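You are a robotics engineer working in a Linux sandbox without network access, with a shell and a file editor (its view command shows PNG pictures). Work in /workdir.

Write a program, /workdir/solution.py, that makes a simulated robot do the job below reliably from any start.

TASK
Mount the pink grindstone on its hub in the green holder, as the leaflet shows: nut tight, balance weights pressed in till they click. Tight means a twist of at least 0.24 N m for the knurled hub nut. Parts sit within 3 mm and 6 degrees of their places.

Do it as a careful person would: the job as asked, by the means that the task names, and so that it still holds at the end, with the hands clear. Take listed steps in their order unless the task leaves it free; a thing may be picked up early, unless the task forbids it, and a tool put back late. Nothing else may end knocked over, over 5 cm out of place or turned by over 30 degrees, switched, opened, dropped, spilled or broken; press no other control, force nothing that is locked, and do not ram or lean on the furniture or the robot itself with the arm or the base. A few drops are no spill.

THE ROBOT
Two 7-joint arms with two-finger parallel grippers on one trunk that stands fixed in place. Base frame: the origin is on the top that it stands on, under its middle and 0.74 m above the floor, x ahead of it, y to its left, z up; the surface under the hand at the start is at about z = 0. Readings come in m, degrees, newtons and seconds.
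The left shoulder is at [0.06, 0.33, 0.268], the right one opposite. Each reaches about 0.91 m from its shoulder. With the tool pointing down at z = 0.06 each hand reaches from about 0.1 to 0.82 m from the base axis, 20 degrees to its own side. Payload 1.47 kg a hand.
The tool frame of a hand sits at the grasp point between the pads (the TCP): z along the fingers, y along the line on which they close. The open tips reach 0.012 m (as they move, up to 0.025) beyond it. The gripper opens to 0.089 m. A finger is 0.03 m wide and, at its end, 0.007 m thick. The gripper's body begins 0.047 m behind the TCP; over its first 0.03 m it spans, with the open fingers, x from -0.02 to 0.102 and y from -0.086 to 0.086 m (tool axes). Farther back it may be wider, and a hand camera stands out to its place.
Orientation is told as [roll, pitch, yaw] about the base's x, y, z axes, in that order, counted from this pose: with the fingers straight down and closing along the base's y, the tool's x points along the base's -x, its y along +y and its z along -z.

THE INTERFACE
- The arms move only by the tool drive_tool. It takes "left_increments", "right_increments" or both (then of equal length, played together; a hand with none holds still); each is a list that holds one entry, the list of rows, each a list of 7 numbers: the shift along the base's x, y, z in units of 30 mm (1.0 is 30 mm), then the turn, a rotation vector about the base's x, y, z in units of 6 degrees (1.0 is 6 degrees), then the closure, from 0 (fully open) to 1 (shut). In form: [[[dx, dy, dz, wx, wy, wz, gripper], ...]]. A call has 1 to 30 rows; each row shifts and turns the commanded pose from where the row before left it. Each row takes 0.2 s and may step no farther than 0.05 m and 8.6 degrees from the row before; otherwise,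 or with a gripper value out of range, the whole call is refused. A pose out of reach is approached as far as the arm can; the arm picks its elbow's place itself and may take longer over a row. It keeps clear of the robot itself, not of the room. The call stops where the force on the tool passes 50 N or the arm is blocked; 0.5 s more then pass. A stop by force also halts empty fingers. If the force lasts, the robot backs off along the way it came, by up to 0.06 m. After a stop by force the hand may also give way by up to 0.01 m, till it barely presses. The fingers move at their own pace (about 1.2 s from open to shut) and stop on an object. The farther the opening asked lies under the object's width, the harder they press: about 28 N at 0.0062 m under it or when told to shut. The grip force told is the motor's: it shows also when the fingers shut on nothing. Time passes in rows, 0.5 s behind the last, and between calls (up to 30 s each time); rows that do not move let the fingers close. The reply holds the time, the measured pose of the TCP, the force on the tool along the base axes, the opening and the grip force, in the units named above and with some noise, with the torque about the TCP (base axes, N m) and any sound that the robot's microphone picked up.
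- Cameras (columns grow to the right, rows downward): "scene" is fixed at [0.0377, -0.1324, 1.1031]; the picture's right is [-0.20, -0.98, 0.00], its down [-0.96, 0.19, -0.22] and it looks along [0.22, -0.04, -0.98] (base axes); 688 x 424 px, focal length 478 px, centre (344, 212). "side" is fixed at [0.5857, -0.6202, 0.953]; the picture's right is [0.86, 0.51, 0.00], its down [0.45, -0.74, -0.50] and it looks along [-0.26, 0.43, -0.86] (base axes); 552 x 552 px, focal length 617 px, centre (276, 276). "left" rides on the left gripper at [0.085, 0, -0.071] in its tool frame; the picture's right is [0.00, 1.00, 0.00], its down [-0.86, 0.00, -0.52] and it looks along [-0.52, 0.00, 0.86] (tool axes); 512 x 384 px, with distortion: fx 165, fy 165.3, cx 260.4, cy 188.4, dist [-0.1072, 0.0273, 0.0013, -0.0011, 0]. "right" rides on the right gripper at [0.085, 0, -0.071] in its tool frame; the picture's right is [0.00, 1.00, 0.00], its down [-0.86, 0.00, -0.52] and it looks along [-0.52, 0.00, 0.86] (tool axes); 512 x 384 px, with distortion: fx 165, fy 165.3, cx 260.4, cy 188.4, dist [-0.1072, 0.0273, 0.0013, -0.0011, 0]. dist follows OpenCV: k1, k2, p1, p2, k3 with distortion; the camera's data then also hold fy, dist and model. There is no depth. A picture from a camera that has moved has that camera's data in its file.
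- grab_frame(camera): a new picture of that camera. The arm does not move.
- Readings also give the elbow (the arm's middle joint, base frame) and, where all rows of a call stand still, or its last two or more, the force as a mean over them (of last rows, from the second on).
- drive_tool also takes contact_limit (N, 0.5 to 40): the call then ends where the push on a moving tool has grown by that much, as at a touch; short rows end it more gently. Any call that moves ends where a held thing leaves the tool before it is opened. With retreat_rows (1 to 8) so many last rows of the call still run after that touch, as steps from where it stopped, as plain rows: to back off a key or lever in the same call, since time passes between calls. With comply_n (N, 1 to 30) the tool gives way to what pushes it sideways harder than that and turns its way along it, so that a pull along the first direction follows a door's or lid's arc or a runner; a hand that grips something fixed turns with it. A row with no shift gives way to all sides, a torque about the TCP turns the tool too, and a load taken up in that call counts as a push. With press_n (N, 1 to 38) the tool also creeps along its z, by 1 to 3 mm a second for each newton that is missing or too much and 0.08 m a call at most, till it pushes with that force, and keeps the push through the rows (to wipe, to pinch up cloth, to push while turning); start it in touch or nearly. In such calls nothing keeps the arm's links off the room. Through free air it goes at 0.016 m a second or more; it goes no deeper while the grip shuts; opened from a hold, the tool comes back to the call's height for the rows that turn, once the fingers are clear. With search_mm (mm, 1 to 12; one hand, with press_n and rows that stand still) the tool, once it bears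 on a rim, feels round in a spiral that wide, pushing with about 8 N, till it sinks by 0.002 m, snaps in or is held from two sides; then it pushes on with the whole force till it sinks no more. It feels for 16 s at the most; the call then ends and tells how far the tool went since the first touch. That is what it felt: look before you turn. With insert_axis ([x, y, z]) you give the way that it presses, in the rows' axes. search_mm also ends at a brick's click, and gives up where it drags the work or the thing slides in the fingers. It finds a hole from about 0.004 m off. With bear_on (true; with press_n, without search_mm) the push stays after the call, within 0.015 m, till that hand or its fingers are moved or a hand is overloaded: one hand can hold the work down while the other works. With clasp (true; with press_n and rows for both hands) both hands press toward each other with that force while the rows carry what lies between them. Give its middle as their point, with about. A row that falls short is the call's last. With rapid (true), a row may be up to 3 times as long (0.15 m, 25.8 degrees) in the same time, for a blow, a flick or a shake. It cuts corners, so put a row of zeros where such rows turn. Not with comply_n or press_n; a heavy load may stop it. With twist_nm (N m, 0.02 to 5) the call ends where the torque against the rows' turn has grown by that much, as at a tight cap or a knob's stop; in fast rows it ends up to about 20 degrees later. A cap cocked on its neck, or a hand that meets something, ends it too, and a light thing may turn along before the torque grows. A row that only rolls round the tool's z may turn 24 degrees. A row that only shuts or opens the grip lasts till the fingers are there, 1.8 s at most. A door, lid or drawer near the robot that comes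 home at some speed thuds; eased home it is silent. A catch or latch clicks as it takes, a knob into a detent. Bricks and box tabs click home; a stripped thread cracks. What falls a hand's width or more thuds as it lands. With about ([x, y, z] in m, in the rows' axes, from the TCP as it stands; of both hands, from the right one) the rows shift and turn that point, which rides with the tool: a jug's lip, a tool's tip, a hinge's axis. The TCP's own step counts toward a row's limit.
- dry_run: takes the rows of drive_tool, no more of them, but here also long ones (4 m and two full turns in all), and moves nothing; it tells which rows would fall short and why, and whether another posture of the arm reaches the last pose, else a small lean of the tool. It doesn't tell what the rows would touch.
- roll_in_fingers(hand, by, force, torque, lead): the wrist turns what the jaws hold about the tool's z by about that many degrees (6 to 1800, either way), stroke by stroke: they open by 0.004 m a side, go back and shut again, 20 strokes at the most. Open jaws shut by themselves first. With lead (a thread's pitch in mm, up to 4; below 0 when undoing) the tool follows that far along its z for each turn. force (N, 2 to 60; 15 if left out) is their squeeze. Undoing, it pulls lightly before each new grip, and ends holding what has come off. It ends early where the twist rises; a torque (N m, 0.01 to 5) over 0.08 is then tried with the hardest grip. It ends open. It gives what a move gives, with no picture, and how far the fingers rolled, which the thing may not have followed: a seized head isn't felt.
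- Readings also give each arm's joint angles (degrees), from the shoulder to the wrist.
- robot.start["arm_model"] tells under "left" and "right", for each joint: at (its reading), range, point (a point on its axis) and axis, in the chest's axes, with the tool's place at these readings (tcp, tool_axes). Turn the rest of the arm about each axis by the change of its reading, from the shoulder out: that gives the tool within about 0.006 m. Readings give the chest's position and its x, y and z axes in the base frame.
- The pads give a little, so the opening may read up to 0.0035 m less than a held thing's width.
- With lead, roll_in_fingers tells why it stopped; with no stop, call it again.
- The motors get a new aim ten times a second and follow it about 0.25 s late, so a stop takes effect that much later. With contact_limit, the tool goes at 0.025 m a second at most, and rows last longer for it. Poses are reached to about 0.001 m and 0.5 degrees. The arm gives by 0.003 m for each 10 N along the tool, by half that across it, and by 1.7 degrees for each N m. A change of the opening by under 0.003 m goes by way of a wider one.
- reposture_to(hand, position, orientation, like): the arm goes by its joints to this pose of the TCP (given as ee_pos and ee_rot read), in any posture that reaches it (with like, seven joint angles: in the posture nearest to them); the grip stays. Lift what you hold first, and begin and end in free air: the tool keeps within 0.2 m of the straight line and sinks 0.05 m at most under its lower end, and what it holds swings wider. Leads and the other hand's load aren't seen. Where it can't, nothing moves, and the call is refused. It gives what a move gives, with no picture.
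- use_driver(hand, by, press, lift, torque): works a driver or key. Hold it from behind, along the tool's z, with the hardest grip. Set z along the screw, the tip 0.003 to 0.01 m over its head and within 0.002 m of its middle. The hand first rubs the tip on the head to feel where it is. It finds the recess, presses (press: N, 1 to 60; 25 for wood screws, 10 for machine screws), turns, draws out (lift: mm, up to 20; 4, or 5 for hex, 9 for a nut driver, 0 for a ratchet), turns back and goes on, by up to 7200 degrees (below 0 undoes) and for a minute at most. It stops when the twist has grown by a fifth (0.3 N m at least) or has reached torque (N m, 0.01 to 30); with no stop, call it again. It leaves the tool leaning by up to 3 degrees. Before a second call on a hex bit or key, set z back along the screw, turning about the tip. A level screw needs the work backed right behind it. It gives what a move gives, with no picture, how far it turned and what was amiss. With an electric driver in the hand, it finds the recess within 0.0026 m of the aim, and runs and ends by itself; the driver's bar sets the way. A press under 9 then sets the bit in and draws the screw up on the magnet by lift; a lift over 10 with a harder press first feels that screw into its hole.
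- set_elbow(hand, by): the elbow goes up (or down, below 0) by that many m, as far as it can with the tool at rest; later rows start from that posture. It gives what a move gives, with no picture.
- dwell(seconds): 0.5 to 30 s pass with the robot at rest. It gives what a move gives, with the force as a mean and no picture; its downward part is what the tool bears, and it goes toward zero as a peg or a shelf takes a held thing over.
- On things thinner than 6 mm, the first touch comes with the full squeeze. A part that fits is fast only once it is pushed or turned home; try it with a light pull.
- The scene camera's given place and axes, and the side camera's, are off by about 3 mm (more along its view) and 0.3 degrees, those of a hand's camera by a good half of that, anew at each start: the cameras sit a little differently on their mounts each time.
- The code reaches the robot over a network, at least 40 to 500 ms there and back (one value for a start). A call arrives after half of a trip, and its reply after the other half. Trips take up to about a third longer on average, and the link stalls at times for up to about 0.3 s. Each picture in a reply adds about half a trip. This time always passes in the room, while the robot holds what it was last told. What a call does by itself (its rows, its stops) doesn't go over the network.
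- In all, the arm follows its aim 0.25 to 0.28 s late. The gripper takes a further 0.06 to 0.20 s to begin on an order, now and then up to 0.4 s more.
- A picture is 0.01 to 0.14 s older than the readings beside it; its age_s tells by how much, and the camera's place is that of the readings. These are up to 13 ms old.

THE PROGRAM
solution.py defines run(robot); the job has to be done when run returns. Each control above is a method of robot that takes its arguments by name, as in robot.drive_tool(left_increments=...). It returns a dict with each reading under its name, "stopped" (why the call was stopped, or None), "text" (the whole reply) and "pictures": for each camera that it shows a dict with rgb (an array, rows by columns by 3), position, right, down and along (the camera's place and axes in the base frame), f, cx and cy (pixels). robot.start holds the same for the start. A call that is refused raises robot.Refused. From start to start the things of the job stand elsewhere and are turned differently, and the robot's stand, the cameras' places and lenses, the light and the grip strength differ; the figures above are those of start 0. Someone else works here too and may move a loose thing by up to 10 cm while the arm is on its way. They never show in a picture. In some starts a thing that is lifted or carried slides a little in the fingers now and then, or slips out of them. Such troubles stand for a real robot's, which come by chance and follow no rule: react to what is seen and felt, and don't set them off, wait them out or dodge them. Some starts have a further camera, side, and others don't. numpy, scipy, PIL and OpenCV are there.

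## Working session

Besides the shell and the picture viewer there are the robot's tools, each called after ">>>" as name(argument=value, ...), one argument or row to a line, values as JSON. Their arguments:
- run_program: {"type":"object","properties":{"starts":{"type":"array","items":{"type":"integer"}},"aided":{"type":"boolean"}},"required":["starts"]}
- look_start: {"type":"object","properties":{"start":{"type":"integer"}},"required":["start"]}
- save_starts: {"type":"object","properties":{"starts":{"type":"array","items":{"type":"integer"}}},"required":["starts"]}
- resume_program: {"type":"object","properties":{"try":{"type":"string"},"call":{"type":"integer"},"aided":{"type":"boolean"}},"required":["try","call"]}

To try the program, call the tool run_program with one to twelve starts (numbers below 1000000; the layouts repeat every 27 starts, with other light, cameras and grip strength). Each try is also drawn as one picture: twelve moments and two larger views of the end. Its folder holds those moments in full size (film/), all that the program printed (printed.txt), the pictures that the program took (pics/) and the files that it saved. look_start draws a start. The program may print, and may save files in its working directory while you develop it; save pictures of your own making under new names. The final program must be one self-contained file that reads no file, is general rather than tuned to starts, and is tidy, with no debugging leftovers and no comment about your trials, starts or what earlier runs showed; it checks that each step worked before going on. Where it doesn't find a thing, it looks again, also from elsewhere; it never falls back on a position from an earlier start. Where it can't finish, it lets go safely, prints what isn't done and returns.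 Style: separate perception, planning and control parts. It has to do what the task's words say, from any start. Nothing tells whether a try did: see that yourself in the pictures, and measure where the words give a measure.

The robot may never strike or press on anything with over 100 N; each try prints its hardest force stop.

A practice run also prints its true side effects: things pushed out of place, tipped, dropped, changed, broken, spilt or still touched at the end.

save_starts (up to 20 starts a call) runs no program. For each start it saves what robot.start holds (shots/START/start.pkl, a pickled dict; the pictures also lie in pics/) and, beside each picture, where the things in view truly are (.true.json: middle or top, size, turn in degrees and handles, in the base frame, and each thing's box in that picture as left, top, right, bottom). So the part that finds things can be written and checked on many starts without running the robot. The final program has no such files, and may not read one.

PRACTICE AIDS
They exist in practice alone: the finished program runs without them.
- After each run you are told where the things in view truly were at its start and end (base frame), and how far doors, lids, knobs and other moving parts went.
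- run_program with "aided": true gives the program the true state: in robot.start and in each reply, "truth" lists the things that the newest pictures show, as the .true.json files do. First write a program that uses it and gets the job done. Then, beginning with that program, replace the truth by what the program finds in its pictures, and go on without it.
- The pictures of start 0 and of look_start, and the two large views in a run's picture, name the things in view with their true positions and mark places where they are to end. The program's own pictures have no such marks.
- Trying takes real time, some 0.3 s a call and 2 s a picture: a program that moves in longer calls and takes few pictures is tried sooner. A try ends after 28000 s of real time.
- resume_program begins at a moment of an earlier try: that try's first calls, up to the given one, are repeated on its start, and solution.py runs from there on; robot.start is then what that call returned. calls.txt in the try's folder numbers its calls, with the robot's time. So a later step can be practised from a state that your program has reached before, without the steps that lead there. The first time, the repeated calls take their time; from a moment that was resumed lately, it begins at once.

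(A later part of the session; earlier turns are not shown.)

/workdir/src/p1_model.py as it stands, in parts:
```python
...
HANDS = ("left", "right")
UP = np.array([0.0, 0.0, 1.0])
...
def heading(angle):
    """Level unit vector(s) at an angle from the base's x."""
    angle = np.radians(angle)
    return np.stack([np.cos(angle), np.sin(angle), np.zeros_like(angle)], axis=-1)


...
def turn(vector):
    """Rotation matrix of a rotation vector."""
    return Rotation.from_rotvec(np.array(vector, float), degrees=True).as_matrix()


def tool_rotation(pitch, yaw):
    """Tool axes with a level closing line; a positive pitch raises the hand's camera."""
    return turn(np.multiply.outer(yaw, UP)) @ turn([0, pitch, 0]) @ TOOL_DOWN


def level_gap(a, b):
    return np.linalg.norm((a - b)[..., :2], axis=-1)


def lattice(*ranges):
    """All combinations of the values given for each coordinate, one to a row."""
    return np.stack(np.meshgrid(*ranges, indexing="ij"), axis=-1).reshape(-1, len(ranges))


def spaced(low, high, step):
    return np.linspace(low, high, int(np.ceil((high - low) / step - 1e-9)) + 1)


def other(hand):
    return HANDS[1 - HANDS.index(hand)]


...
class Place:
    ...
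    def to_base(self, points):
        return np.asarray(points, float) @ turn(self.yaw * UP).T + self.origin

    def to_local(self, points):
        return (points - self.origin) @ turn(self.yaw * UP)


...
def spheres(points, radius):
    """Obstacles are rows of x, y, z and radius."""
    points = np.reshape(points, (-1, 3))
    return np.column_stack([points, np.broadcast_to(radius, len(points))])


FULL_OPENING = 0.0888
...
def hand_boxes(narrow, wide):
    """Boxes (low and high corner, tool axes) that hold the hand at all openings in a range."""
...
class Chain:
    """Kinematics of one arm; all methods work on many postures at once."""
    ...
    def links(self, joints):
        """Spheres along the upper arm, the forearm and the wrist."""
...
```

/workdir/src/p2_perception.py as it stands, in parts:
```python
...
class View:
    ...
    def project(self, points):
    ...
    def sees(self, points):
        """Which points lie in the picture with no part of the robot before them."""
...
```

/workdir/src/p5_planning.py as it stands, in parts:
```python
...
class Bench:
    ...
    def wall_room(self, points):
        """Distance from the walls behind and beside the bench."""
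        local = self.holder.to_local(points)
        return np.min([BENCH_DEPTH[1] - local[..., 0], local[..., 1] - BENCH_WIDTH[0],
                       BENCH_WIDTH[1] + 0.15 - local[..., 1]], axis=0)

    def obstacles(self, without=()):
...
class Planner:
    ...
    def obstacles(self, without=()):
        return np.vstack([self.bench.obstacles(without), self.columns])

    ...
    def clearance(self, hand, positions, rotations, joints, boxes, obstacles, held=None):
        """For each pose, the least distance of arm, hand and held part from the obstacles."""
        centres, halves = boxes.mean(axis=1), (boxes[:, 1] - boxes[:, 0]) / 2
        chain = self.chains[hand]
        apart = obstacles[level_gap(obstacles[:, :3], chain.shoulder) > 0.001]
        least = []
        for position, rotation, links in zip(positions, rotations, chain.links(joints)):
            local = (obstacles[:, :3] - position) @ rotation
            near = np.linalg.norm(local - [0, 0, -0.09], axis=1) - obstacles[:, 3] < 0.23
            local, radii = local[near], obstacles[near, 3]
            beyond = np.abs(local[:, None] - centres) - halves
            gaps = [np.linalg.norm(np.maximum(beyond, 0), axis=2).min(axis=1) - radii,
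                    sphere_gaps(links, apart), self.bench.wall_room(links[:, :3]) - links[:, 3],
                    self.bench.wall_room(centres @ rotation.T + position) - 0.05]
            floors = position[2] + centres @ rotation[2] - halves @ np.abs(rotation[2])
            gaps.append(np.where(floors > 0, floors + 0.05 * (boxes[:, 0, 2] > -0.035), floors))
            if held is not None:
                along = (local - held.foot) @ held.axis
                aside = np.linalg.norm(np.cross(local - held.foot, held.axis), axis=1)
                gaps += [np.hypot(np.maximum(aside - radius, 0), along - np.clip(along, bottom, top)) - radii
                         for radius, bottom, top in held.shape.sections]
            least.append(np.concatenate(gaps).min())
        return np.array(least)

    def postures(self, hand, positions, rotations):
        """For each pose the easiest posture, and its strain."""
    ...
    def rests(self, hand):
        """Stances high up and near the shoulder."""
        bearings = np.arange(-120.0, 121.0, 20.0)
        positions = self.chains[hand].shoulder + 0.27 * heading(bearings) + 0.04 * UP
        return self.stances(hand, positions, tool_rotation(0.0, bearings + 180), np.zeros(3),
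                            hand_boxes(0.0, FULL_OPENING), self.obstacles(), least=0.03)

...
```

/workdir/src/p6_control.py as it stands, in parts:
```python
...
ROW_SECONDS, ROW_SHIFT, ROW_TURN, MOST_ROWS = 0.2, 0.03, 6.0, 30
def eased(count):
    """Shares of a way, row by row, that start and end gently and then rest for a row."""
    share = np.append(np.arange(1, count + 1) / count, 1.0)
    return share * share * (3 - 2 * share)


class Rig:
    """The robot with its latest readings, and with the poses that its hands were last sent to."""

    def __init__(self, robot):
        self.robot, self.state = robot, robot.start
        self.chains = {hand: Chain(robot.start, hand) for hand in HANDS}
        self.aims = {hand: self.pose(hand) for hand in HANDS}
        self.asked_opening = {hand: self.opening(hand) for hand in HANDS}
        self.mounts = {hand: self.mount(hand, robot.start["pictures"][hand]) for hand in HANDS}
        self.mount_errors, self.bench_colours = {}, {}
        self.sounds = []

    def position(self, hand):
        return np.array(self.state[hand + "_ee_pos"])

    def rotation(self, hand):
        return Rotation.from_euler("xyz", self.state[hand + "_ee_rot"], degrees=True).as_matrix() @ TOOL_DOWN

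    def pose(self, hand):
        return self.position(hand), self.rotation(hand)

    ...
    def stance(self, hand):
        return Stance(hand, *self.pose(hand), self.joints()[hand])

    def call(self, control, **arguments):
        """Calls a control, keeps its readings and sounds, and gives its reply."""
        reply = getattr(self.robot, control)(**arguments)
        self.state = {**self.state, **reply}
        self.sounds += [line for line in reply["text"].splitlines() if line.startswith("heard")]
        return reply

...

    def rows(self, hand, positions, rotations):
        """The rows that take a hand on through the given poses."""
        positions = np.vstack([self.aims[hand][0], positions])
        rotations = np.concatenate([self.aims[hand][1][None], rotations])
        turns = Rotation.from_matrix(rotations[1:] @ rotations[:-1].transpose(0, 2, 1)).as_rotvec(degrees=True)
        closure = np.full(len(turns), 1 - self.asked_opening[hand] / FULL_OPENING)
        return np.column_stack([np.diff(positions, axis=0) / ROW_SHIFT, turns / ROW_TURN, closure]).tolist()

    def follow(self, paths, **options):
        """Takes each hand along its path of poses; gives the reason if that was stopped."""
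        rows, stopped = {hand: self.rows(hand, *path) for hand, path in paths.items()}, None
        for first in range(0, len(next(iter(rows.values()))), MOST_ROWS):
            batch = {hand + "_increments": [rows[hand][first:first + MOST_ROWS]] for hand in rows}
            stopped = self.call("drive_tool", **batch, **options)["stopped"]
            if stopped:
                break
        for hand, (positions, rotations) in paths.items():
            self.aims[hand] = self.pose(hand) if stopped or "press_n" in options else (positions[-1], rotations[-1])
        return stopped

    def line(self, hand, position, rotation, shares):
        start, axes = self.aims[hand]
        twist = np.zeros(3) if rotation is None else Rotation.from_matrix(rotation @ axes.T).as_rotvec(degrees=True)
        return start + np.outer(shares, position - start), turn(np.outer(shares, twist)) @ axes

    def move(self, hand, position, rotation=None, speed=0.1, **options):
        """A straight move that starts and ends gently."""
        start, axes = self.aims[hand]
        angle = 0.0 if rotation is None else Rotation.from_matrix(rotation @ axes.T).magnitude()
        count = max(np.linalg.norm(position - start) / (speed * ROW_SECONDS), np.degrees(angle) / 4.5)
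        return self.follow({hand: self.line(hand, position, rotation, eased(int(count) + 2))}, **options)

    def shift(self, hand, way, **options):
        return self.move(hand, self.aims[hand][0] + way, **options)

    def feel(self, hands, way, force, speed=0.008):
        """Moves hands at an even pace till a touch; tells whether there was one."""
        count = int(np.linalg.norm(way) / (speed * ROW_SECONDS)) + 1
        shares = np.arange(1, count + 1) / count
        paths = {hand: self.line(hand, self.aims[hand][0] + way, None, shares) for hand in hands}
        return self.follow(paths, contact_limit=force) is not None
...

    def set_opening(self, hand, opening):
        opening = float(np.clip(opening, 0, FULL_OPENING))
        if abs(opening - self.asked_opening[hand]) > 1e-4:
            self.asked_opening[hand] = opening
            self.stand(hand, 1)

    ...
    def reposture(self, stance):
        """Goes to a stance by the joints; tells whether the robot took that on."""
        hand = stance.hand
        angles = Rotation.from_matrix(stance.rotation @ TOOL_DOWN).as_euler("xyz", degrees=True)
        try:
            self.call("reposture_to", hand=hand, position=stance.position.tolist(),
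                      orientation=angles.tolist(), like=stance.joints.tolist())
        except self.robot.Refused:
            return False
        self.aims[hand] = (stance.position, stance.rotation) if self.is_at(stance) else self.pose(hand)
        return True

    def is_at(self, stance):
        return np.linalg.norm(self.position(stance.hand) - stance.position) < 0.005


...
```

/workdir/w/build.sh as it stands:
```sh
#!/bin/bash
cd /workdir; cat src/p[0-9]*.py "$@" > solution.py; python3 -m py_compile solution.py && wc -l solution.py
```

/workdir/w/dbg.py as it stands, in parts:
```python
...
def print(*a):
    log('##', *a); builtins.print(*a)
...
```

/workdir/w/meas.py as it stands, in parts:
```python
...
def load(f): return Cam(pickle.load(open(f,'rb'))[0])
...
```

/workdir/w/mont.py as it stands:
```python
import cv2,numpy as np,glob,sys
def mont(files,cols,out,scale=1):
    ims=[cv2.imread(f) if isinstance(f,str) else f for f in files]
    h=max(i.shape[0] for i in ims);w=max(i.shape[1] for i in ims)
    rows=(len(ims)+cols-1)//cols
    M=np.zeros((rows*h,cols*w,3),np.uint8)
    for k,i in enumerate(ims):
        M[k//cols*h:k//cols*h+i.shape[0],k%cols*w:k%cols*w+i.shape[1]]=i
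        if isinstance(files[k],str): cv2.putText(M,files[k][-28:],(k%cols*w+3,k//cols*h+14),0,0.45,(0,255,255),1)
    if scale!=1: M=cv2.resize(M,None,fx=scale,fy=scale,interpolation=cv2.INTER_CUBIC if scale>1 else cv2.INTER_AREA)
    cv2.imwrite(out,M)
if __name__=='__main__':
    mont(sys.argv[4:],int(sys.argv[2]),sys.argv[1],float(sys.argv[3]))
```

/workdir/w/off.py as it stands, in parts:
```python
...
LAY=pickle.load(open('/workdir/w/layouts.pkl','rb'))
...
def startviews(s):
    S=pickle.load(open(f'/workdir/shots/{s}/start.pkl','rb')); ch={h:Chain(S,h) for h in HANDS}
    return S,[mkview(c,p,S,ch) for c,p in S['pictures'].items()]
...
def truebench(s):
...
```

```bash
cd /workdir/runs; tail -n 8 012_start46/log.txt | cut -c1-400; tail -n 6 012_start49/log.txt | cut -c1-400; grep -h LAG */log.txt; grep -h cpu */log.txt | sort | uniq -c | tail -5; grep -c REFUSED 012*/log.txt
```

```text
     77.2 repos r  [ 266.5 -156.1  308.2] [-0.1, 0.1, -139.8] F [-0.2, -0.6, -0.4] Mz 0.03 w 0.0719 0.0 dq0 
   REFUSED reposture_to {'hand': 'right', 'position': [0.086, 0.14425194068867975, 0.14352289233818166], 'orientation': [0.0, 14.999999999999996, -90.0], 'like': [86.55663468109573, -0.7749829126113443, 0.1279156450726497, 138.14776268362328, 1.8641721832051705, 27.66138552008018, -4.86535129471953]} it found no way there; nothing moved
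   REFUSED reposture_to {'hand': 'right', 'position': [0.086, 0.14425194068867975, 0.14352289233818166], 'orientation': [0.0, 14.999999999999996, -90.0], 'like': [86.55663468109573, -0.7749829126113443, 0.1279156450726497, 138.14776268362328, 1.8641721832051705, 27.66138552008018, -4.86535129471953]} it found no way there; nothing moved
     79.4 repos r  [106.5 -63.6 307.7] [0.0, -0.2, -100.0] F [-1.1, 0.8, -0.1] Mz 0.03 w 0.0719 0.1 dq2 
   REFUSED reposture_to {'hand': 'right', 'position': [0.086, 0.14425194068867975, 0.14352289233818166], 'orientation': [0.0, 14.999999999999996, -90.0], 'like': [86.55663468109573, -0.7749829126113443, 0.1279156450726497, 138.14776268362328, 1.8641721832051705, 27.66138552008018, -4.86535129471953]} it found no way there; nothing moved
   REFUSED reposture_to {'hand': 'right', 'position': [0.086, 0.14425194068867975, 0.14352289233818166], 'orientation': [0.0, 14.999999999999996, -90.0], 'like': [86.55663468109573, -0.7749829126113443, 0.1279156450726497, 138.14776268362328, 1.8641721832051705, 27.66138552008018, -4.86535129471953]} it found no way there; nothing moved
     80.7 repos r  [107.  -63.7 307.7] [-0.1, -0.2, -100.1] F [0.2, 1.0, -0.2] Mz 0.01 w 0.0719 0.0 dq2 
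   REFUSED reposture_to {'hand': 'right', 'position': [0.086, 0.14425194068867975, 0.14352289233818166], 'orientation': [0.0, 14.999999999999996, -90.0], 'like': [86.55663468109573, -0.7749829126113443, 0.1279156450726497, 138.14776268362328, 1.8641721832051705, 27.66138552008018, -4.86535129471953]} it found no way there; nothing moved
   REFUSED reposture_to {'hand': 'right', 'position': [0.118, 0.157, 0.17688852339059596], 'orientation': [0.0, 0.0, 119.99999999999999], 'like': [83.19841477576375, 6.987192776074458, -0.00019186098302360744, 117.24859151728238, 0.0006294585545458829, 55.756179398799446, 143.1979758046522]} it found no way there; nothing moved
     60.9 repos r  [107.  -64.5 307.8] [0.1, -0.2, -100.1] F [0.4, 0.0, 0.7] Mz 0.0 w 0.0386 0.0 dq2 
   REFUSED reposture_to {'hand': 'right', 'position': [0.118, 0.157, 0.17688852339059596], 'orientation': [0.0, 0.0, 119.99999999999999], 'like': [83.19841477576375, 6.987192776074458, -0.00019186098302360744, 117.24859151728238, 0.0006294585545458829, 55.756179398799446, 143.1979758046522]} it found no way there; nothing moved
   REFUSED reposture_to {'hand': 'right', 'position': [0.118, 0.157, 0.17688852339059596], 'orientation': [0.0, 0.0, 119.99999999999999], 'like': [83.19841477576375, 6.987192776074458, -0.00019186098302360744, 117.24859151728238, 0.0006294585545458829, 55.756179398799446, 143.1979758046522]} it found no way there; nothing moved
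     62.0 repos r  [107.  -64.5 307.8] [0.1, -0.2, -100.1] F [0.5, -0.7, 0.0] Mz 0.02 w 0.0386 0.0 dq2 
   REFUSED reposture_to {'hand': 'right', 'position': [0.118, 0.157, 0.17688852339059596], 'orientation': [0.0, 0.0, 119.99999999999999], 'like': [83.19841477576375, 6.987192776074458, -0.00019186098302360744, 117.24859151728238, 0.0006294585545458829, 55.756179398799446, 143.1979758046522]} it found no way there; nothing moved
LAG [ 0.5 -0.4 -0.3] [ 0.6 -0.5 -0.1] [ 0.6 -0.5 -0.1] [ 0.6 -0.5 -0.1] [ 0.6 -0.5 -0.1] [ 0.6 -0.5 -0.1]
LAG [ 0.8 -0.2  0.9] [ 0.8 -0.1  0.7] [ 0.8 -0.1  0.7] [ 0.8 -0.1  0.7] [ 0.8 -0.1  0.7] [ 0.8 -0.1  0.7]
LAG [-1.1  0.5 -0.1] [-1.   0.5  0.1] [-1.   0.5  0.1] [-1.   0.5  0.1] [-1.   0.5  0.1] [-1.   0.5  0.1]
LAG [-0.4  0.5 -0.3] [-0.4  0.4 -0.1] [-0.4  0.4 -0.1] [-0.4  0.4 -0.1] [-0.4  0.4 -0.1] [-0.4  0.4 -0.1]
LAG [0.8 1.1 0.4] [0.8 1.2 0.6] [0.7 1.2 0.6] [0.7 1.2 0.6] [0.8 1.2 0.6] [0.8 1.2 0.6]
LAG [ 0.   0.2 -1.1] [ 0.   0.2 -0.9] [ 0.   0.2 -0.9] [ 0.   0.2 -0.9] [ 0.   0.2 -0.9] [ 0.   0.1 -0.9]
LAG [-0.2 -0.2 -1.5] [-0.1 -0.3 -1.2] [-0.1 -0.3 -1.2] [-0.1 -0.3 -1.2] [-0.1 -0.3 -1.2] [-0.1 -0.3 -1.2]
LAG [ 0.7  0.8 -1.3] [ 0.8  0.7 -1.1] [ 0.8  0.7 -1.1] [ 0.8  0.7 -1.1] [ 0.8  0.7 -1.1] [ 0.8  0.7 -1.1]
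LAG [-0.4 -0.7  0.2] [-0.3 -0.6  0.4] [-0.3 -0.6  0.4] [-0.4 -0.6  0.4] [-0.4 -0.6  0.4] [-0.3 -0.6  0.4]
LAG [ 0.5  1.1 -0.6] [ 0.6  1.  -0.3] [ 0.6  1.  -0.3] [ 0.6  1.  -0.3] [ 0.6  1.  -0.3] [ 0.6  1.  -0.3]
LAG [-0.5  1.1  0.2] [-0.4  1.   0.4] [-0.4  1.   0.4] [-0.4  1.   0.4] [-0.4  1.   0.4] [-0.4  1.   0.4]
LAG [0.4 0.4 0. ] [ 0.3  0.4 -0.2] [ 0.3  0.4 -0.2] [ 0.3  0.4 -0.2] [ 0.3  0.4 -0.2] [ 0.3  0.4 -0.2]
012_start27/log.txt:0
012_start28/log.txt:1
012_start31/log.txt:0
012_start33/log.txt:0
012_start35/log.txt:0
012_start36/log.txt:0
012_start39/log.txt:0
012_start44/log.txt:0
012_start46/log.txt:6
012_start49/log.txt:6
012_start51/log.txt:0
012_start53/log.txt:0
```

```bash
cd /workdir/w; python3 mont.py a.png 2 1 $(ls ../runs/012_start46/film/*|tail -3) $(ls ../runs/012_start49/film/*|tail -1); ls ../runs/012_start46/film/
```

```text
00_0s.png
01_6s.png
02_17s.png
03_24s.png
04_30s.png
05_37s.png
06_45s.png
07_59s.png
08_60s.png
09_65s.png
10_77s.png
11_81s.png
```

View /workdir/w/a.png

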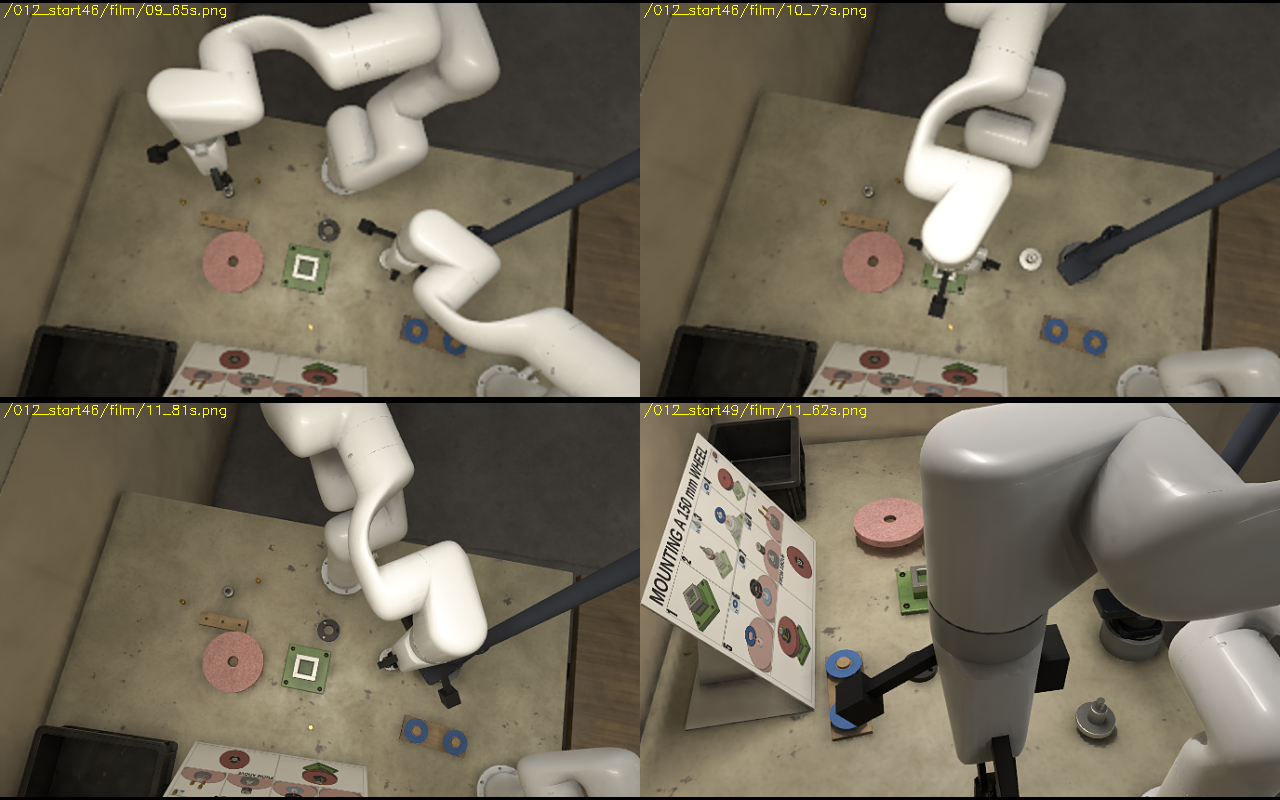

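```bash
cd /workdir/w; cat > t.py <<'E'
from off import *
for s in (9,12,17,19,26):
    S=pickle.load(open(f'/workdir/shots/{s}/start.pkl','rb')); ch={h:Chain(S,h) for h in HANDS}
    b=truebench(s);P=Planner(ch,b)
    print(s,b.holder,[ (h,b.holder.to_local(ch[h].shoulder),len(P.rests(h))) for h in HANDS])
    h='left';bearings = np.arange(-120.0, 121.0, 20.0)
    pos = ch[h].shoulder + 0.27 * heading(bearings) + 0.04 * UP;R=tool_rotation(0.0, bearings + 180)
    q,st=P.postures(h,pos,R)
    print(st,P.clearance(h,pos,R,q,hand_boxes(0,FULL_OPENING),P.obstacles()),(b.wall_room(ch[h].links(q)[...,:3])-ch[h].links(q)[...,3]).min(1),sep='\n')
E
python3 t.py; python3 mont.py a.png 2 1 $(ls ../runs/012_start36/film/*|tail -1) ../shots/9/pics/*scene.png ../shots/12/pics/*left.png  ../shots/17/pics/*scene.png
```

```text
9 Place(origin=array([ 0.361, -0.172,  0.   ]), yaw=45.0) [('left', array([0.143, 0.568, 0.268]), 0), ('right', array([-0.324,  0.101,  0.268]), 11)]
[0. 0. 0. 0. 0. 0. 0. 0. 0. 0. 0. 0. 0.]
[-0.006  0.014  0.015 -0.008 -0.013  0.001  0.016 -0.052 -0.083 -0.073 -0.026 -0.108 -0.158]
[ 0.077  0.053  0.015 -0.008 -0.013  0.001  0.032  0.012 -0.012 -0.004  0.017 -0.049 -0.089]
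12 Place(origin=array([ 0.359, -0.179,  0.   ]), yaw=45.0) [('left', array([0.149, 0.572, 0.268]), 0), ('right', array([-0.318,  0.105,  0.268]), 11)]
[0. 0. 0. 0. 0. 0. 0. 0. 0. 0. 0. 0. 0.]
[-0.006  0.014  0.011 -0.012 -0.017 -0.003  0.01  -0.058 -0.089 -0.079 -0.03  -0.111 -0.161]
[ 0.071  0.049  0.011 -0.012 -0.017 -0.003  0.028  0.006 -0.018 -0.01   0.013 -0.053 -0.092]
17 Place(origin=array([ 0.356, -0.176,  0.   ]), yaw=45.0) [('left', array([0.149, 0.567, 0.268]), 0), ('right', array([-0.318,  0.101,  0.268]), 11)]
[0. 0. 0. 0. 0. 0. 0. 0. 0. 0. 0. 0. 0.]
[-0.006  0.014  0.015 -0.008 -0.012  0.002  0.01  -0.058 -0.089 -0.078 -0.028 -0.107 -0.157]
[ 0.071  0.053  0.015 -0.008 -0.012  0.002  0.033  0.007 -0.017 -0.009  0.018 -0.049 -0.088]
19 Place(origin=array([ 0.287, -0.18 ,  0.   ]), yaw=45.0) [('left', array([0.2  , 0.521, 0.268]), 4), ('right', array([-0.266,  0.054,  0.268]), 11)]
[0. 0. 0. 0. 0. 0. 0. 0. 0. 0. 0. 0. 0.]
[-0.006  0.014  0.061  0.039  0.034  0.037 -0.042 -0.11  -0.141 -0.13  -0.08  -0.061 -0.111]
[ 0.019  0.042  0.061  0.039  0.034  0.048  0.009 -0.045 -0.069 -0.061 -0.022 -0.002 -0.042]
26 Place(origin=array([ 0.36 , -0.172,  0.   ]), yaw=45.0) [('left', array([0.143, 0.567, 0.268]), 0), ('right', array([-0.324,  0.101,  0.268]), 11)]
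[0. 0. 0. 0. 0. 0. 0. 0. 0. 0. 0. 0. 0.]
[-0.006  0.014  0.015 -0.008 -0.012  0.002  0.015 -0.053 -0.083 -0.073 -0.026 -0.107 -0.157]
[ 0.077  0.053  0.015 -0.008 -0.012  0.002  0.033  0.012 -0.012 -0.004  0.018 -0.049 -0.088]
```

View /workdir/w/a.png

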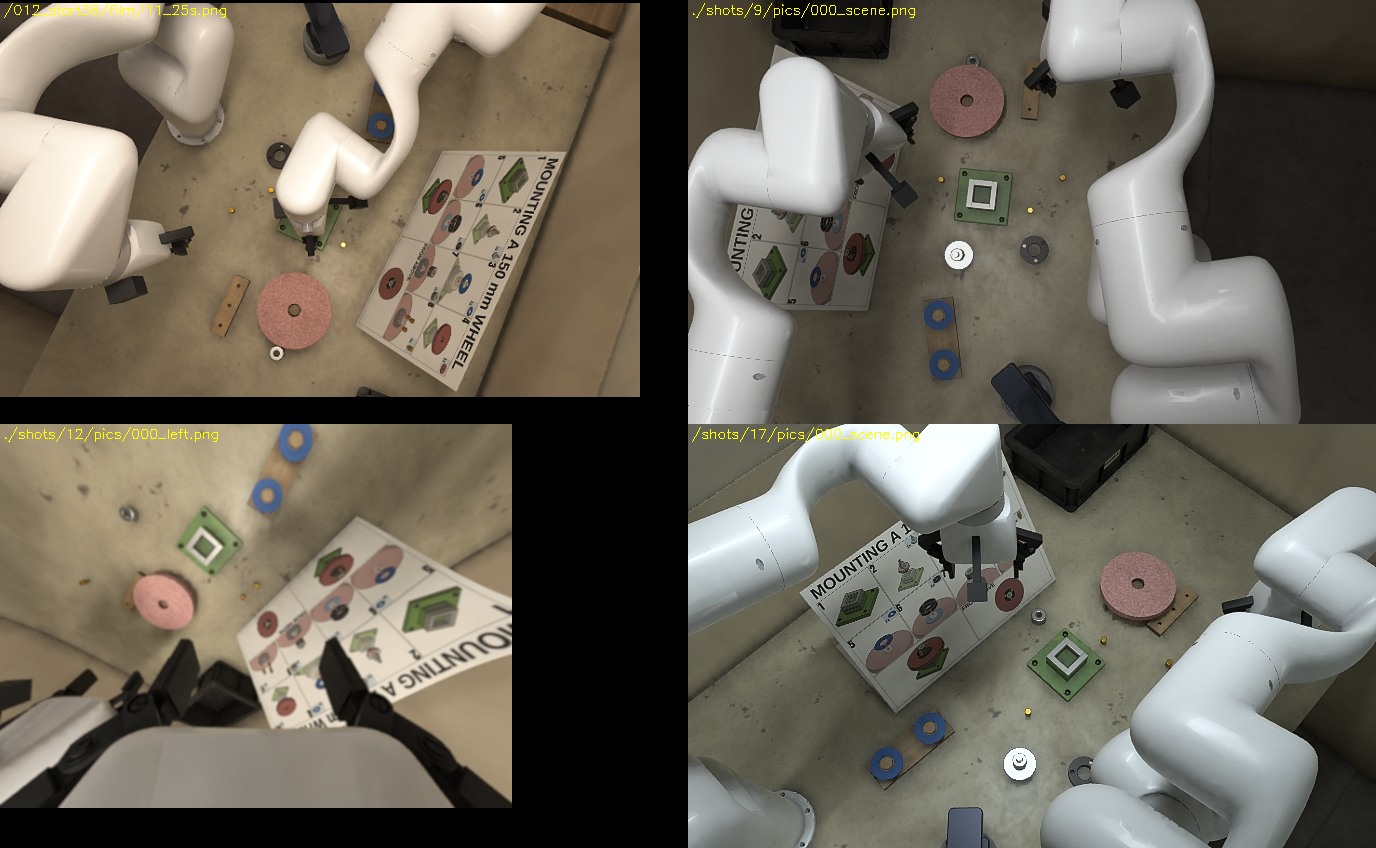

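```bash
cd /workdir/w; cat > t.py <<'E'
from off import *
c=[]
for s in LAY:
    S,V=startviews(s);b=truebench(s)
    P=b.holder.to_base(lattice(spaced(-0.3,0.45,0.1),spaced(0.7,1.1,0.1),[0,0.15,0.3]))
    for v in V: c.append((v.sees(P).mean(),s,v))
c.sort(key=lambda x:-x[0]);print([(round(x[0],2),x[1],x[2].camera) for x in c[:8]])
ims=[]
for _,s,v in c[:6]:
    im=v.rgb[...,::-1].copy();b=truebench(s)
    for y,col in((0.64,(0,255,0)),(0.8,(0,255,255)),(1.0,(0,0,255))):
        for p in v.project(b.holder.to_base(lattice(spaced(-0.38,0.45,0.05),[y],[0]))): cv2.circle(im,tuple(int(x) for x in p),1,col,-1)
    ims.append(im)
mont(ims,3,'a.png',0.75)
E
python3 t.py
```

```text
[(np.float64(0.27), 3, 'side'), (np.float64(0.24), 13, 'left'), (np.float64(0.19), 3, 'left'), (np.float64(0.19), 22, 'left'), (np.float64(0.16), 2, 'scene'), (np.float64(0.15), 7, 'left'), (np.float64(0.13), 21, 'left'), (np.float64(0.13), 19, 'scene')]
```

View /workdir/w/a.png

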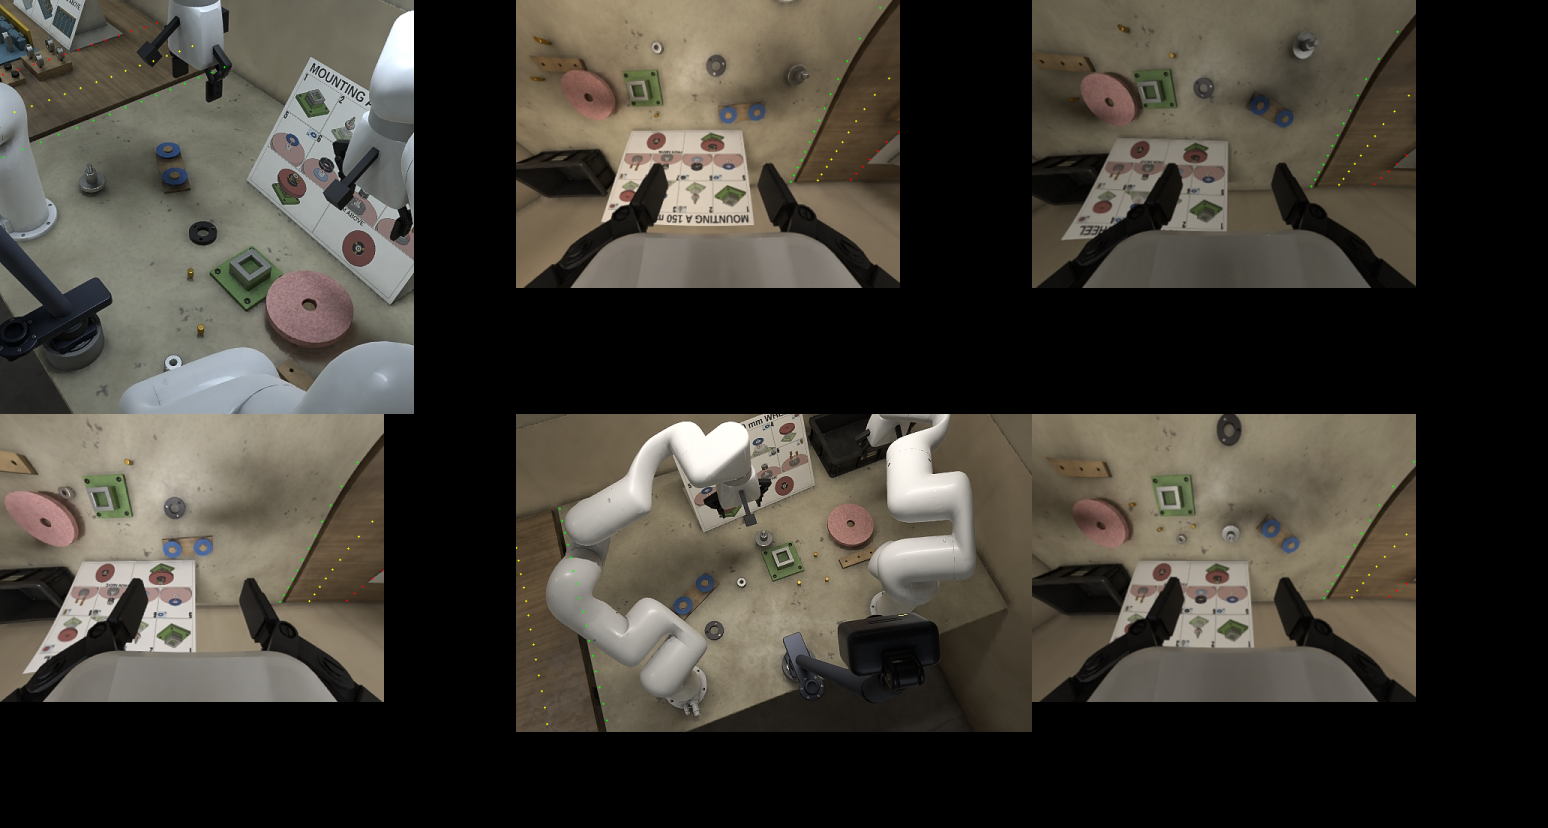

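```bash
cd /workdir; cat > w/ed.py <<'E'
def sub(p,*pairs):
    p='/workdir/'+p;s=open(p).read()
    for a,b in zip(pairs[::2],pairs[1::2]):
        assert s.count(a)==1,(s.count(a),a)
        s=s.replace(a,b)
    open(p,'w').write(s)
def between(p,a,b,new):
    p='/workdir/'+p;s=open(p).read();i=s.index(a);j=s.index(b,i) if b else len(s)
    open(p,'w').write(s[:i]+new+s[j:])
E
cd w; python3 - <<'E'
from ed import *
sub('src/p6_control.py',
'"""The robot with its latest readings, and with the poses that its hands were last sent to."""','"""The robot with its latest readings."""',
'        self.aims = {hand: self.pose(hand) for hand in HANDS}\n','',
'        self.aims[hand] = (stance.position, stance.rotation) if self.is_at(stance) else self.pose(hand)\n','')
between('src/p6_control.py','    def rows(','    def set_opening','''    def rows(self, hand, positions, rotations):
        """The rows that take a hand from where it is through the given poses."""
        positions = np.vstack([self.position(hand), positions])
        rotations = np.concatenate([self.rotation(hand)[None], rotations])
        turns = Rotation.from_matrix(rotations[1:] @ rotations[:-1].transpose(0, 2, 1)).as_rotvec(degrees=True)
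        closure = np.full(len(turns), 1 - self.asked_opening[hand] / FULL_OPENING)
        return np.column_stack([np.diff(positions, axis=0) / ROW_SHIFT, turns / ROW_TURN, closure]).tolist()

    def follow(self, paths, **options):
        """Takes each hand along its path of poses; gives the reason if that was stopped."""
        rows = {hand: self.rows(hand, *path) for hand, path in paths.items()}
        for first in range(0, len(next(iter(rows.values()))), MOST_ROWS):
            batch = {hand + "_increments": [rows[hand][first:first + MOST_ROWS]] for hand in rows}
            stopped = self.call("drive_tool", **batch, **options)["stopped"]
            if stopped:
                return stopped
        return None

    def line(self, hand, position, rotation, shares):
        start, axes = self.pose(hand)
        twist = np.zeros(3) if rotation is None else Rotation.from_matrix(rotation @ axes.T).as_rotvec(degrees=True)
        return start + np.outer(shares, position - start), turn(np.outer(shares, twist)) @ axes

    def move(self, hand, position, rotation=None, speed=0.1, **options):
        """A straight move that starts and ends gently."""
        angle = 0.0 if rotation is None else Rotation.from_matrix(rotation @ self.rotation(hand).T).magnitude()
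        count = max(np.linalg.norm(position - self.position(hand)) / (speed * ROW_SECONDS), np.degrees(angle) / 4.5)
        return self.follow({hand: self.line(hand, position, rotation, eased(int(count) + 2))}, **options)

    def align(self, hand, position, rotation, speed=0.1, **options):
        """A move, and further ones that take out what the arm has lagged behind."""
        for _ in range(4):
            stopped = self.move(hand, position, rotation, speed, **options)
            if stopped or np.linalg.norm(position - self.position(hand)) < 0.0003:
                break
        return stopped

    def shift(self, hand, way, **options):
        return self.move(hand, self.position(hand) + way, **options)

    def feel(self, hands, way, force, speed=0.008):
        """Moves hands at an even pace till a touch; tells whether there was one."""
        count = int(np.linalg.norm(way) / (speed * ROW_SECONDS)) + 1
        shares = np.arange(1, count + 1) / count
        paths = {hand: self.line(hand, self.position(hand) + way, None, shares) for hand in hands}
        return self.follow(paths, contact_limit=force) is not None

    def stand(self, hand, count, **options):
        """Rows that do not move."""
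        return self.follow({hand: self.line(hand, self.position(hand), None, np.ones(count))}, **options)

''')
sub('src/p5_planning.py','BENCH_WIDTH[1] + 0.15 - local','BENCH_WIDTH[1] + 0.3 - local',
'"""Distance from the walls behind and beside the bench."""','"""Distance from the walls behind and to the right, and from the things on the next bench."""',
'''        apart = obstacles[level_gap(obstacles[:, :3], chain.shoulder) > 0.001]
''','''        apart = np.vstack([obstacles[level_gap(obstacles[:, :3], chain.shoulder) > 0.001],
                           spheres(self.chains[other(hand)].shoulder + np.outer([0.05, 0.2], UP), 0.14)])
''')
E
cd ..; w/build.sh w/dbg.py w/collect.py; grep REFUSED runs/012_start28/log.txt | cut -c1-200
```

```text
1375 solution.py
   REFUSED reposture_to {'hand': 'right', 'position': [0.176, 0.211, 0.140234753829798], 'orientation': [0.0, 0.0, 165.0], 'like': [77.88906502628268, 20.89499059781496, -0.0014982057686949983, 104.64
```

>>> run_program(
  starts=[36,39,43,53],
  aided=true,
)

```text
start 36: the program crashed; ended at 71 s after 54 calls; force stops 0; side effects: none; picture: runs/013_start36/film.png
truly, at the start (base frame, m): wheel hub middle [0.294, -0.062, 0.035], turned -104.0 degrees; blue card blotter middle [0.144, 0.092, 0.021], turned -31.0 degrees; pink grindstone middle [0.525, -0.268, 0.038], turned -62.0 degrees; blue card blotter middle [0.226, 0.042, 0.021], turned -31.0 degrees; outer flange middle [0.207, -0.186, 0.006], turned -121.0 degrees; knurled hub nut middle [0.594, -0.334, 0.01], turned -158.0 degrees; brass balance weight middle [0.285, -0.323, 0.012], turned -103.0 degrees; brass balance weight middle [0.274, -0.23, 0.012], turned -8.0 degrees; brass balance weight middle [0.437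, -0.128, 0.012], turned 101.0 degrees; leaflet middle [0.534, 0.056, 0.133], turned -49.0 degrees; weight block middle [0.47, -0.393, 0.007], turned -45.0 degrees; wheel rest middle [0.525, -0.268, 0.019], turned -62.0 degrees; blotter board middle [0.185, 0.067, 0.013], turned -31.0 degrees
truly, at the end (base frame, m): wheel hub middle [0.294, -0.062, 0.035], turned -104.0 degrees; blue card blotter middle [0.144, 0.092, 0.021], turned -31.0 degrees; pink grindstone middle [0.525, -0.268, 0.038], turned -62.0 degrees; blue card blotter middle [0.226, 0.042, 0.021], turned -31.0 degrees; outer flange middle [0.207, -0.186, 0.006], turned -121.0 degrees; knurled hub nut middle [0.594, -0.334, 0.01], turned -158.0 degrees; brass balance weight middle [0.285, -0.323, 0.012], turned -103.0 degrees; brass balance weight middle [0.274, -0.23, 0.012], turned -8.0 degrees; brass balance weight middle [0.437, -0.128, 0.012], turned 101.0 degrees; blotter board middle [0.185, 0.067, 0.013], turned -31.0 degrees; leaflet middle [0.534, 0.056, 0.133], turned -49.0 degrees; wheel rest middle [0.525, -0.268, 0.019], turned -62.0 degrees; weight block middle [0.47, -0.393, 0.007], turned -45.0 degrees
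Traceback (most recent call last):
  File "solution.py", line 1363, in run
    pilot.go(stance)
    ~~~~~~~~^^^^^^^^
  File "solution.py", line 1244, in go
    self.make_way(other(hand), np.vstack([swept, swept - [0, 0, 0.1, 0]]))
    ~~~~~~~~~~~~~^^^^^^^^^^^^^^^^^^^^^^^^^^^^^^^^^^^^^^^^^^^^^^^^^^^^^^^^^
  File "solution.py", line 1268, in make_way
    self.go(best, other_stays=True)
    ~~~~~~~^^^^^^^^^^^^^^^^^^^^^^^^
  File "solution.py", line 1252, in go
    raise Trouble(f"the {hand} arm finds no way to {goal.position.round(3)}")
<run_path>.Trouble: the left arm finds no way to [0.013 0.596 0.308]

start 39: the program crashed; ended at 142 s after 114 calls; force stops 0; side effects: none; picture: runs/013_start39/film.png
truly, at the start (base frame, m): wheel hub middle [0.067, -0.199, 0.035], turned 93.0 degrees; blue card blotter middle [0.183, 0.001, 0.021], turned -29.0 degrees; pink grindstone middle [0.487, -0.297, 0.038], turned -61.0 degrees; blue card blotter middle [0.267, -0.046, 0.021], turned -29.0 degrees; outer flange middle [0.118, -0.091, 0.006], turned -81.0 degrees; knurled hub nut middle [0.288, -0.336, 0.01], turned -94.0 degrees; brass balance weight middle [0.452, -0.068, 0.012], turned -43.0 degrees; brass balance weight middle [0.483, -0.103, 0.012], turned -165.0 degrees; brass balance weight middle [0.435, -0.519, 0.012], turned 161.0 degrees; leaflet middle [0.518, 0.079, 0.133], turned -41.0 degrees; wheel rest middle [0.487, -0.297, 0.019], turned -61.0 degrees; weight block middle [0.47, -0.392, 0.007], turned -45.0 degrees; blotter board middle [0.225, -0.022, 0.013], turned -29.0 degrees; black crate middle [0.887, -0.223, 0.052], turned -42.0 degrees
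truly, at the end (base frame, m): wheel hub middle [0.067, -0.199, 0.035], turned 93.0 degrees; blue card blotter middle [0.183, 0.001, 0.021], turned -29.0 degrees; pink grindstone middle [0.487, -0.297, 0.038], turned -61.0 degrees; blue card blotter middle [0.267, -0.046, 0.021], turned -29.0 degrees; outer flange middle [0.118, -0.091, 0.006], turned -81.0 degrees; knurled hub nut middle [0.288, -0.336, 0.01], turned -94.0 degrees; brass balance weight middle [0.452, -0.068, 0.012], turned -43.0 degrees; brass balance weight middle [0.483, -0.103, 0.012], turned -165.0 degrees; brass balance weight middle [0.435, -0.519, 0.012], turned 161.0 degrees; leaflet middle [0.518, 0.079, 0.133], turned -41.0 degrees; blotter board middle [0.225, -0.022, 0.013], turned -29.0 degrees; wheel rest middle [0.487, -0.297, 0.019], turned -61.0 degrees; weight block middle [0.47, -0.392, 0.007], turned -45.0 degrees
Traceback (most recent call last):
  File "solution.py", line 1363, in run
    pilot.go(stance)
    ~~~~~~~~^^^^^^^^
  File "solution.py", line 1244, in go
    self.make_way(other(hand), np.vstack([swept, swept - [0, 0, 0.1, 0]]))
    ~~~~~~~~~~~~~^^^^^^^^^^^^^^^^^^^^^^^^^^^^^^^^^^^^^^^^^^^^^^^^^^^^^^^^^
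  File "solution.py", line 1268, in make_way
    self.go(best, other_stays=True)
    ~~~~~~~^^^^^^^^^^^^^^^^^^^^^^^^
  File "solution.py", line 1252, in go
    raise Trouble(f"the {hand} arm finds no way to {goal.position.round(3)}")
<run_path>.Trouble: the left arm finds no way to [0.013 0.596 0.308]

start 43: the program ran to its end; ended at 159 s after 130 calls; force stops 0; side effects: none; picture: runs/013_start43/film.png
truly, at the start (base frame, m): wheel hub middle [0.306, 0.339, 0.035], turned 113.0 degrees; blue card blotter middle [0.245, 0.134, 0.021], turned -100.0 degrees; pink grindstone middle [0.345, -0.351, 0.038], turned -81.0 degrees; blue card blotter middle [0.229, 0.04, 0.021], turned -100.0 degrees; outer flange middle [0.361, 0.039, 0.006], turned -52.0 degrees; knurled hub nut middle [0.222, -0.241, 0.01], turned 68.0 degrees; brass balance weight middle [0.134, -0.491, 0.012], turned -173.0 degrees; brass balance weight middle [0.207, -0.03, 0.012], turned -173.0 degrees; brass balance weight middle [0.364, -0.119, 0.006], turned 90.0 degrees; leaflet middle [0.531, -0.016, 0.133], turned -95.0 degrees; wheel rest middle [0.345, -0.351, 0.019], turned -81.0 degrees; weight block middle [0.205, -0.36, 0.007], turned -90.0 degrees; black crate middle [0.62, -0.535, 0.052], turned -87.0 degrees; blotter board middle [0.237, 0.087, 0.013], turned -100.0 degrees
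truly, at the end (base frame, m): wheel hub middle [0.306, 0.339, 0.035], turned 113.0 degrees; blue card blotter middle [0.245, 0.134, 0.021], turned -100.0 degrees; pink grindstone middle [0.345, -0.351, 0.038], turned -81.0 degrees; blue card blotter middle [0.229, 0.04, 0.021], turned -100.0 degrees; outer flange middle [0.361, 0.039, 0.006], turned -52.0 degrees; knurled hub nut middle [0.222, -0.241, 0.01], turned 68.0 degrees; brass balance weight middle [0.134, -0.491, 0.012], turned -173.0 degrees; brass balance weight middle [0.207, -0.03, 0.012], turned -173.0 degrees; brass balance weight middle [0.364, -0.119, 0.006], turned 90.0 degrees; leaflet middle [0.531, -0.016, 0.133], turned -95.0 degrees; blotter board middle [0.237, 0.087, 0.013], turned -100.0 degrees; wheel rest middle [0.345, -0.351, 0.019], turned -81.0 degrees; tailed driving dog middle [0.288, 0.793, 0.037], turned -90.0 degrees; tailed driving dog middle [0.352, 0.793, 0.037], turned -90.0 degrees; weight block middle [0.205, -0.36, 0.007], turned -90.0 degrees; dog block middle [0.32, 0.825, 0.014], turned -90.0 degrees

start 53: the program crashed; ended at 80 s after 55 calls; force stops 0; side effects: none; picture: runs/013_start53/film.png
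truly, at the start (base frame, m): wheel hub middle [0.193, -0.258, 0.035], turned -50.0 degrees; blue card blotter middle [0.222, 0.099, 0.021], turned -74.0 degrees; pink grindstone middle [0.494, -0.25, 0.038], turned -32.0 degrees; blue card blotter middle [0.248, 0.007, 0.021], turned -74.0 degrees; outer flange middle [0.108, 0.011, 0.006], turned 42.0 degrees; knurled hub nut middle [0.369, -0.311, 0.01], turned -4.0 degrees; brass balance weight middle [0.409, -0.474, 0.006], turned -31.0 degrees; brass balance weight middle [0.26, -0.19, 0.012], turned -117.0 degrees; brass balance weight middle [0.429, -0.366, 0.012], turned 48.0 degrees; leaflet middle [0.533, 0.089, 0.133], turned -36.0 degrees; wheel rest middle [0.494, -0.25, 0.019], turned -32.0 degrees; blotter board middle [0.235, 0.053, 0.013], turned -74.0 degrees; weight block middle [0.424, -0.439, 0.007], turned -33.0 degrees
truly, at the end (base frame, m): wheel hub middle [0.193, -0.258, 0.035], turned -50.0 degrees; blue card blotter middle [0.222, 0.099, 0.021], turned -74.0 degrees; pink grindstone middle [0.494, -0.25, 0.038], turned -32.0 degrees; blue card blotter middle [0.248, 0.007, 0.021], turned -74.0 degrees; outer flange middle [0.108, 0.011, 0.006], turned 42.0 degrees; knurled hub nut middle [0.369, -0.311, 0.01], turned -4.0 degrees; brass balance weight middle [0.409, -0.474, 0.006], turned -31.0 degrees; brass balance weight middle [0.26, -0.19, 0.012], turned -117.0 degrees; brass balance weight middle [0.429, -0.366, 0.012], turned 48.0 degrees; weight block middle [0.424, -0.439, 0.007], turned -33.0 degrees; wheel rest middle [0.494, -0.25, 0.019], turned -32.0 degrees; blotter board middle [0.235, 0.053, 0.013], turned -74.0 degrees
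Traceback (most recent call last):
  File "solution.py", line 1363, in run
    pilot.go(stance)
    ~~~~~~~~^^^^^^^^
  File "solution.py", line 1244, in go
    self.make_way(other(hand), np.vstack([swept, swept - [0, 0, 0.1, 0]]))
    ~~~~~~~~~~~~~^^^^^^^^^^^^^^^^^^^^^^^^^^^^^^^^^^^^^^^^^^^^^^^^^^^^^^^^^
  File "solution.py", line 1268, in make_way
    self.go(best, other_stays=True)
    ~~~~~~~^^^^^^^^^^^^^^^^^^^^^^^^
  File "solution.py", line 1252, in go
    raise Trouble(f"the {hand} arm finds no way to {goal.position.round(3)}")
<run_path>.Trouble: the left arm finds no way to [0.013 0.596 0.308]
```

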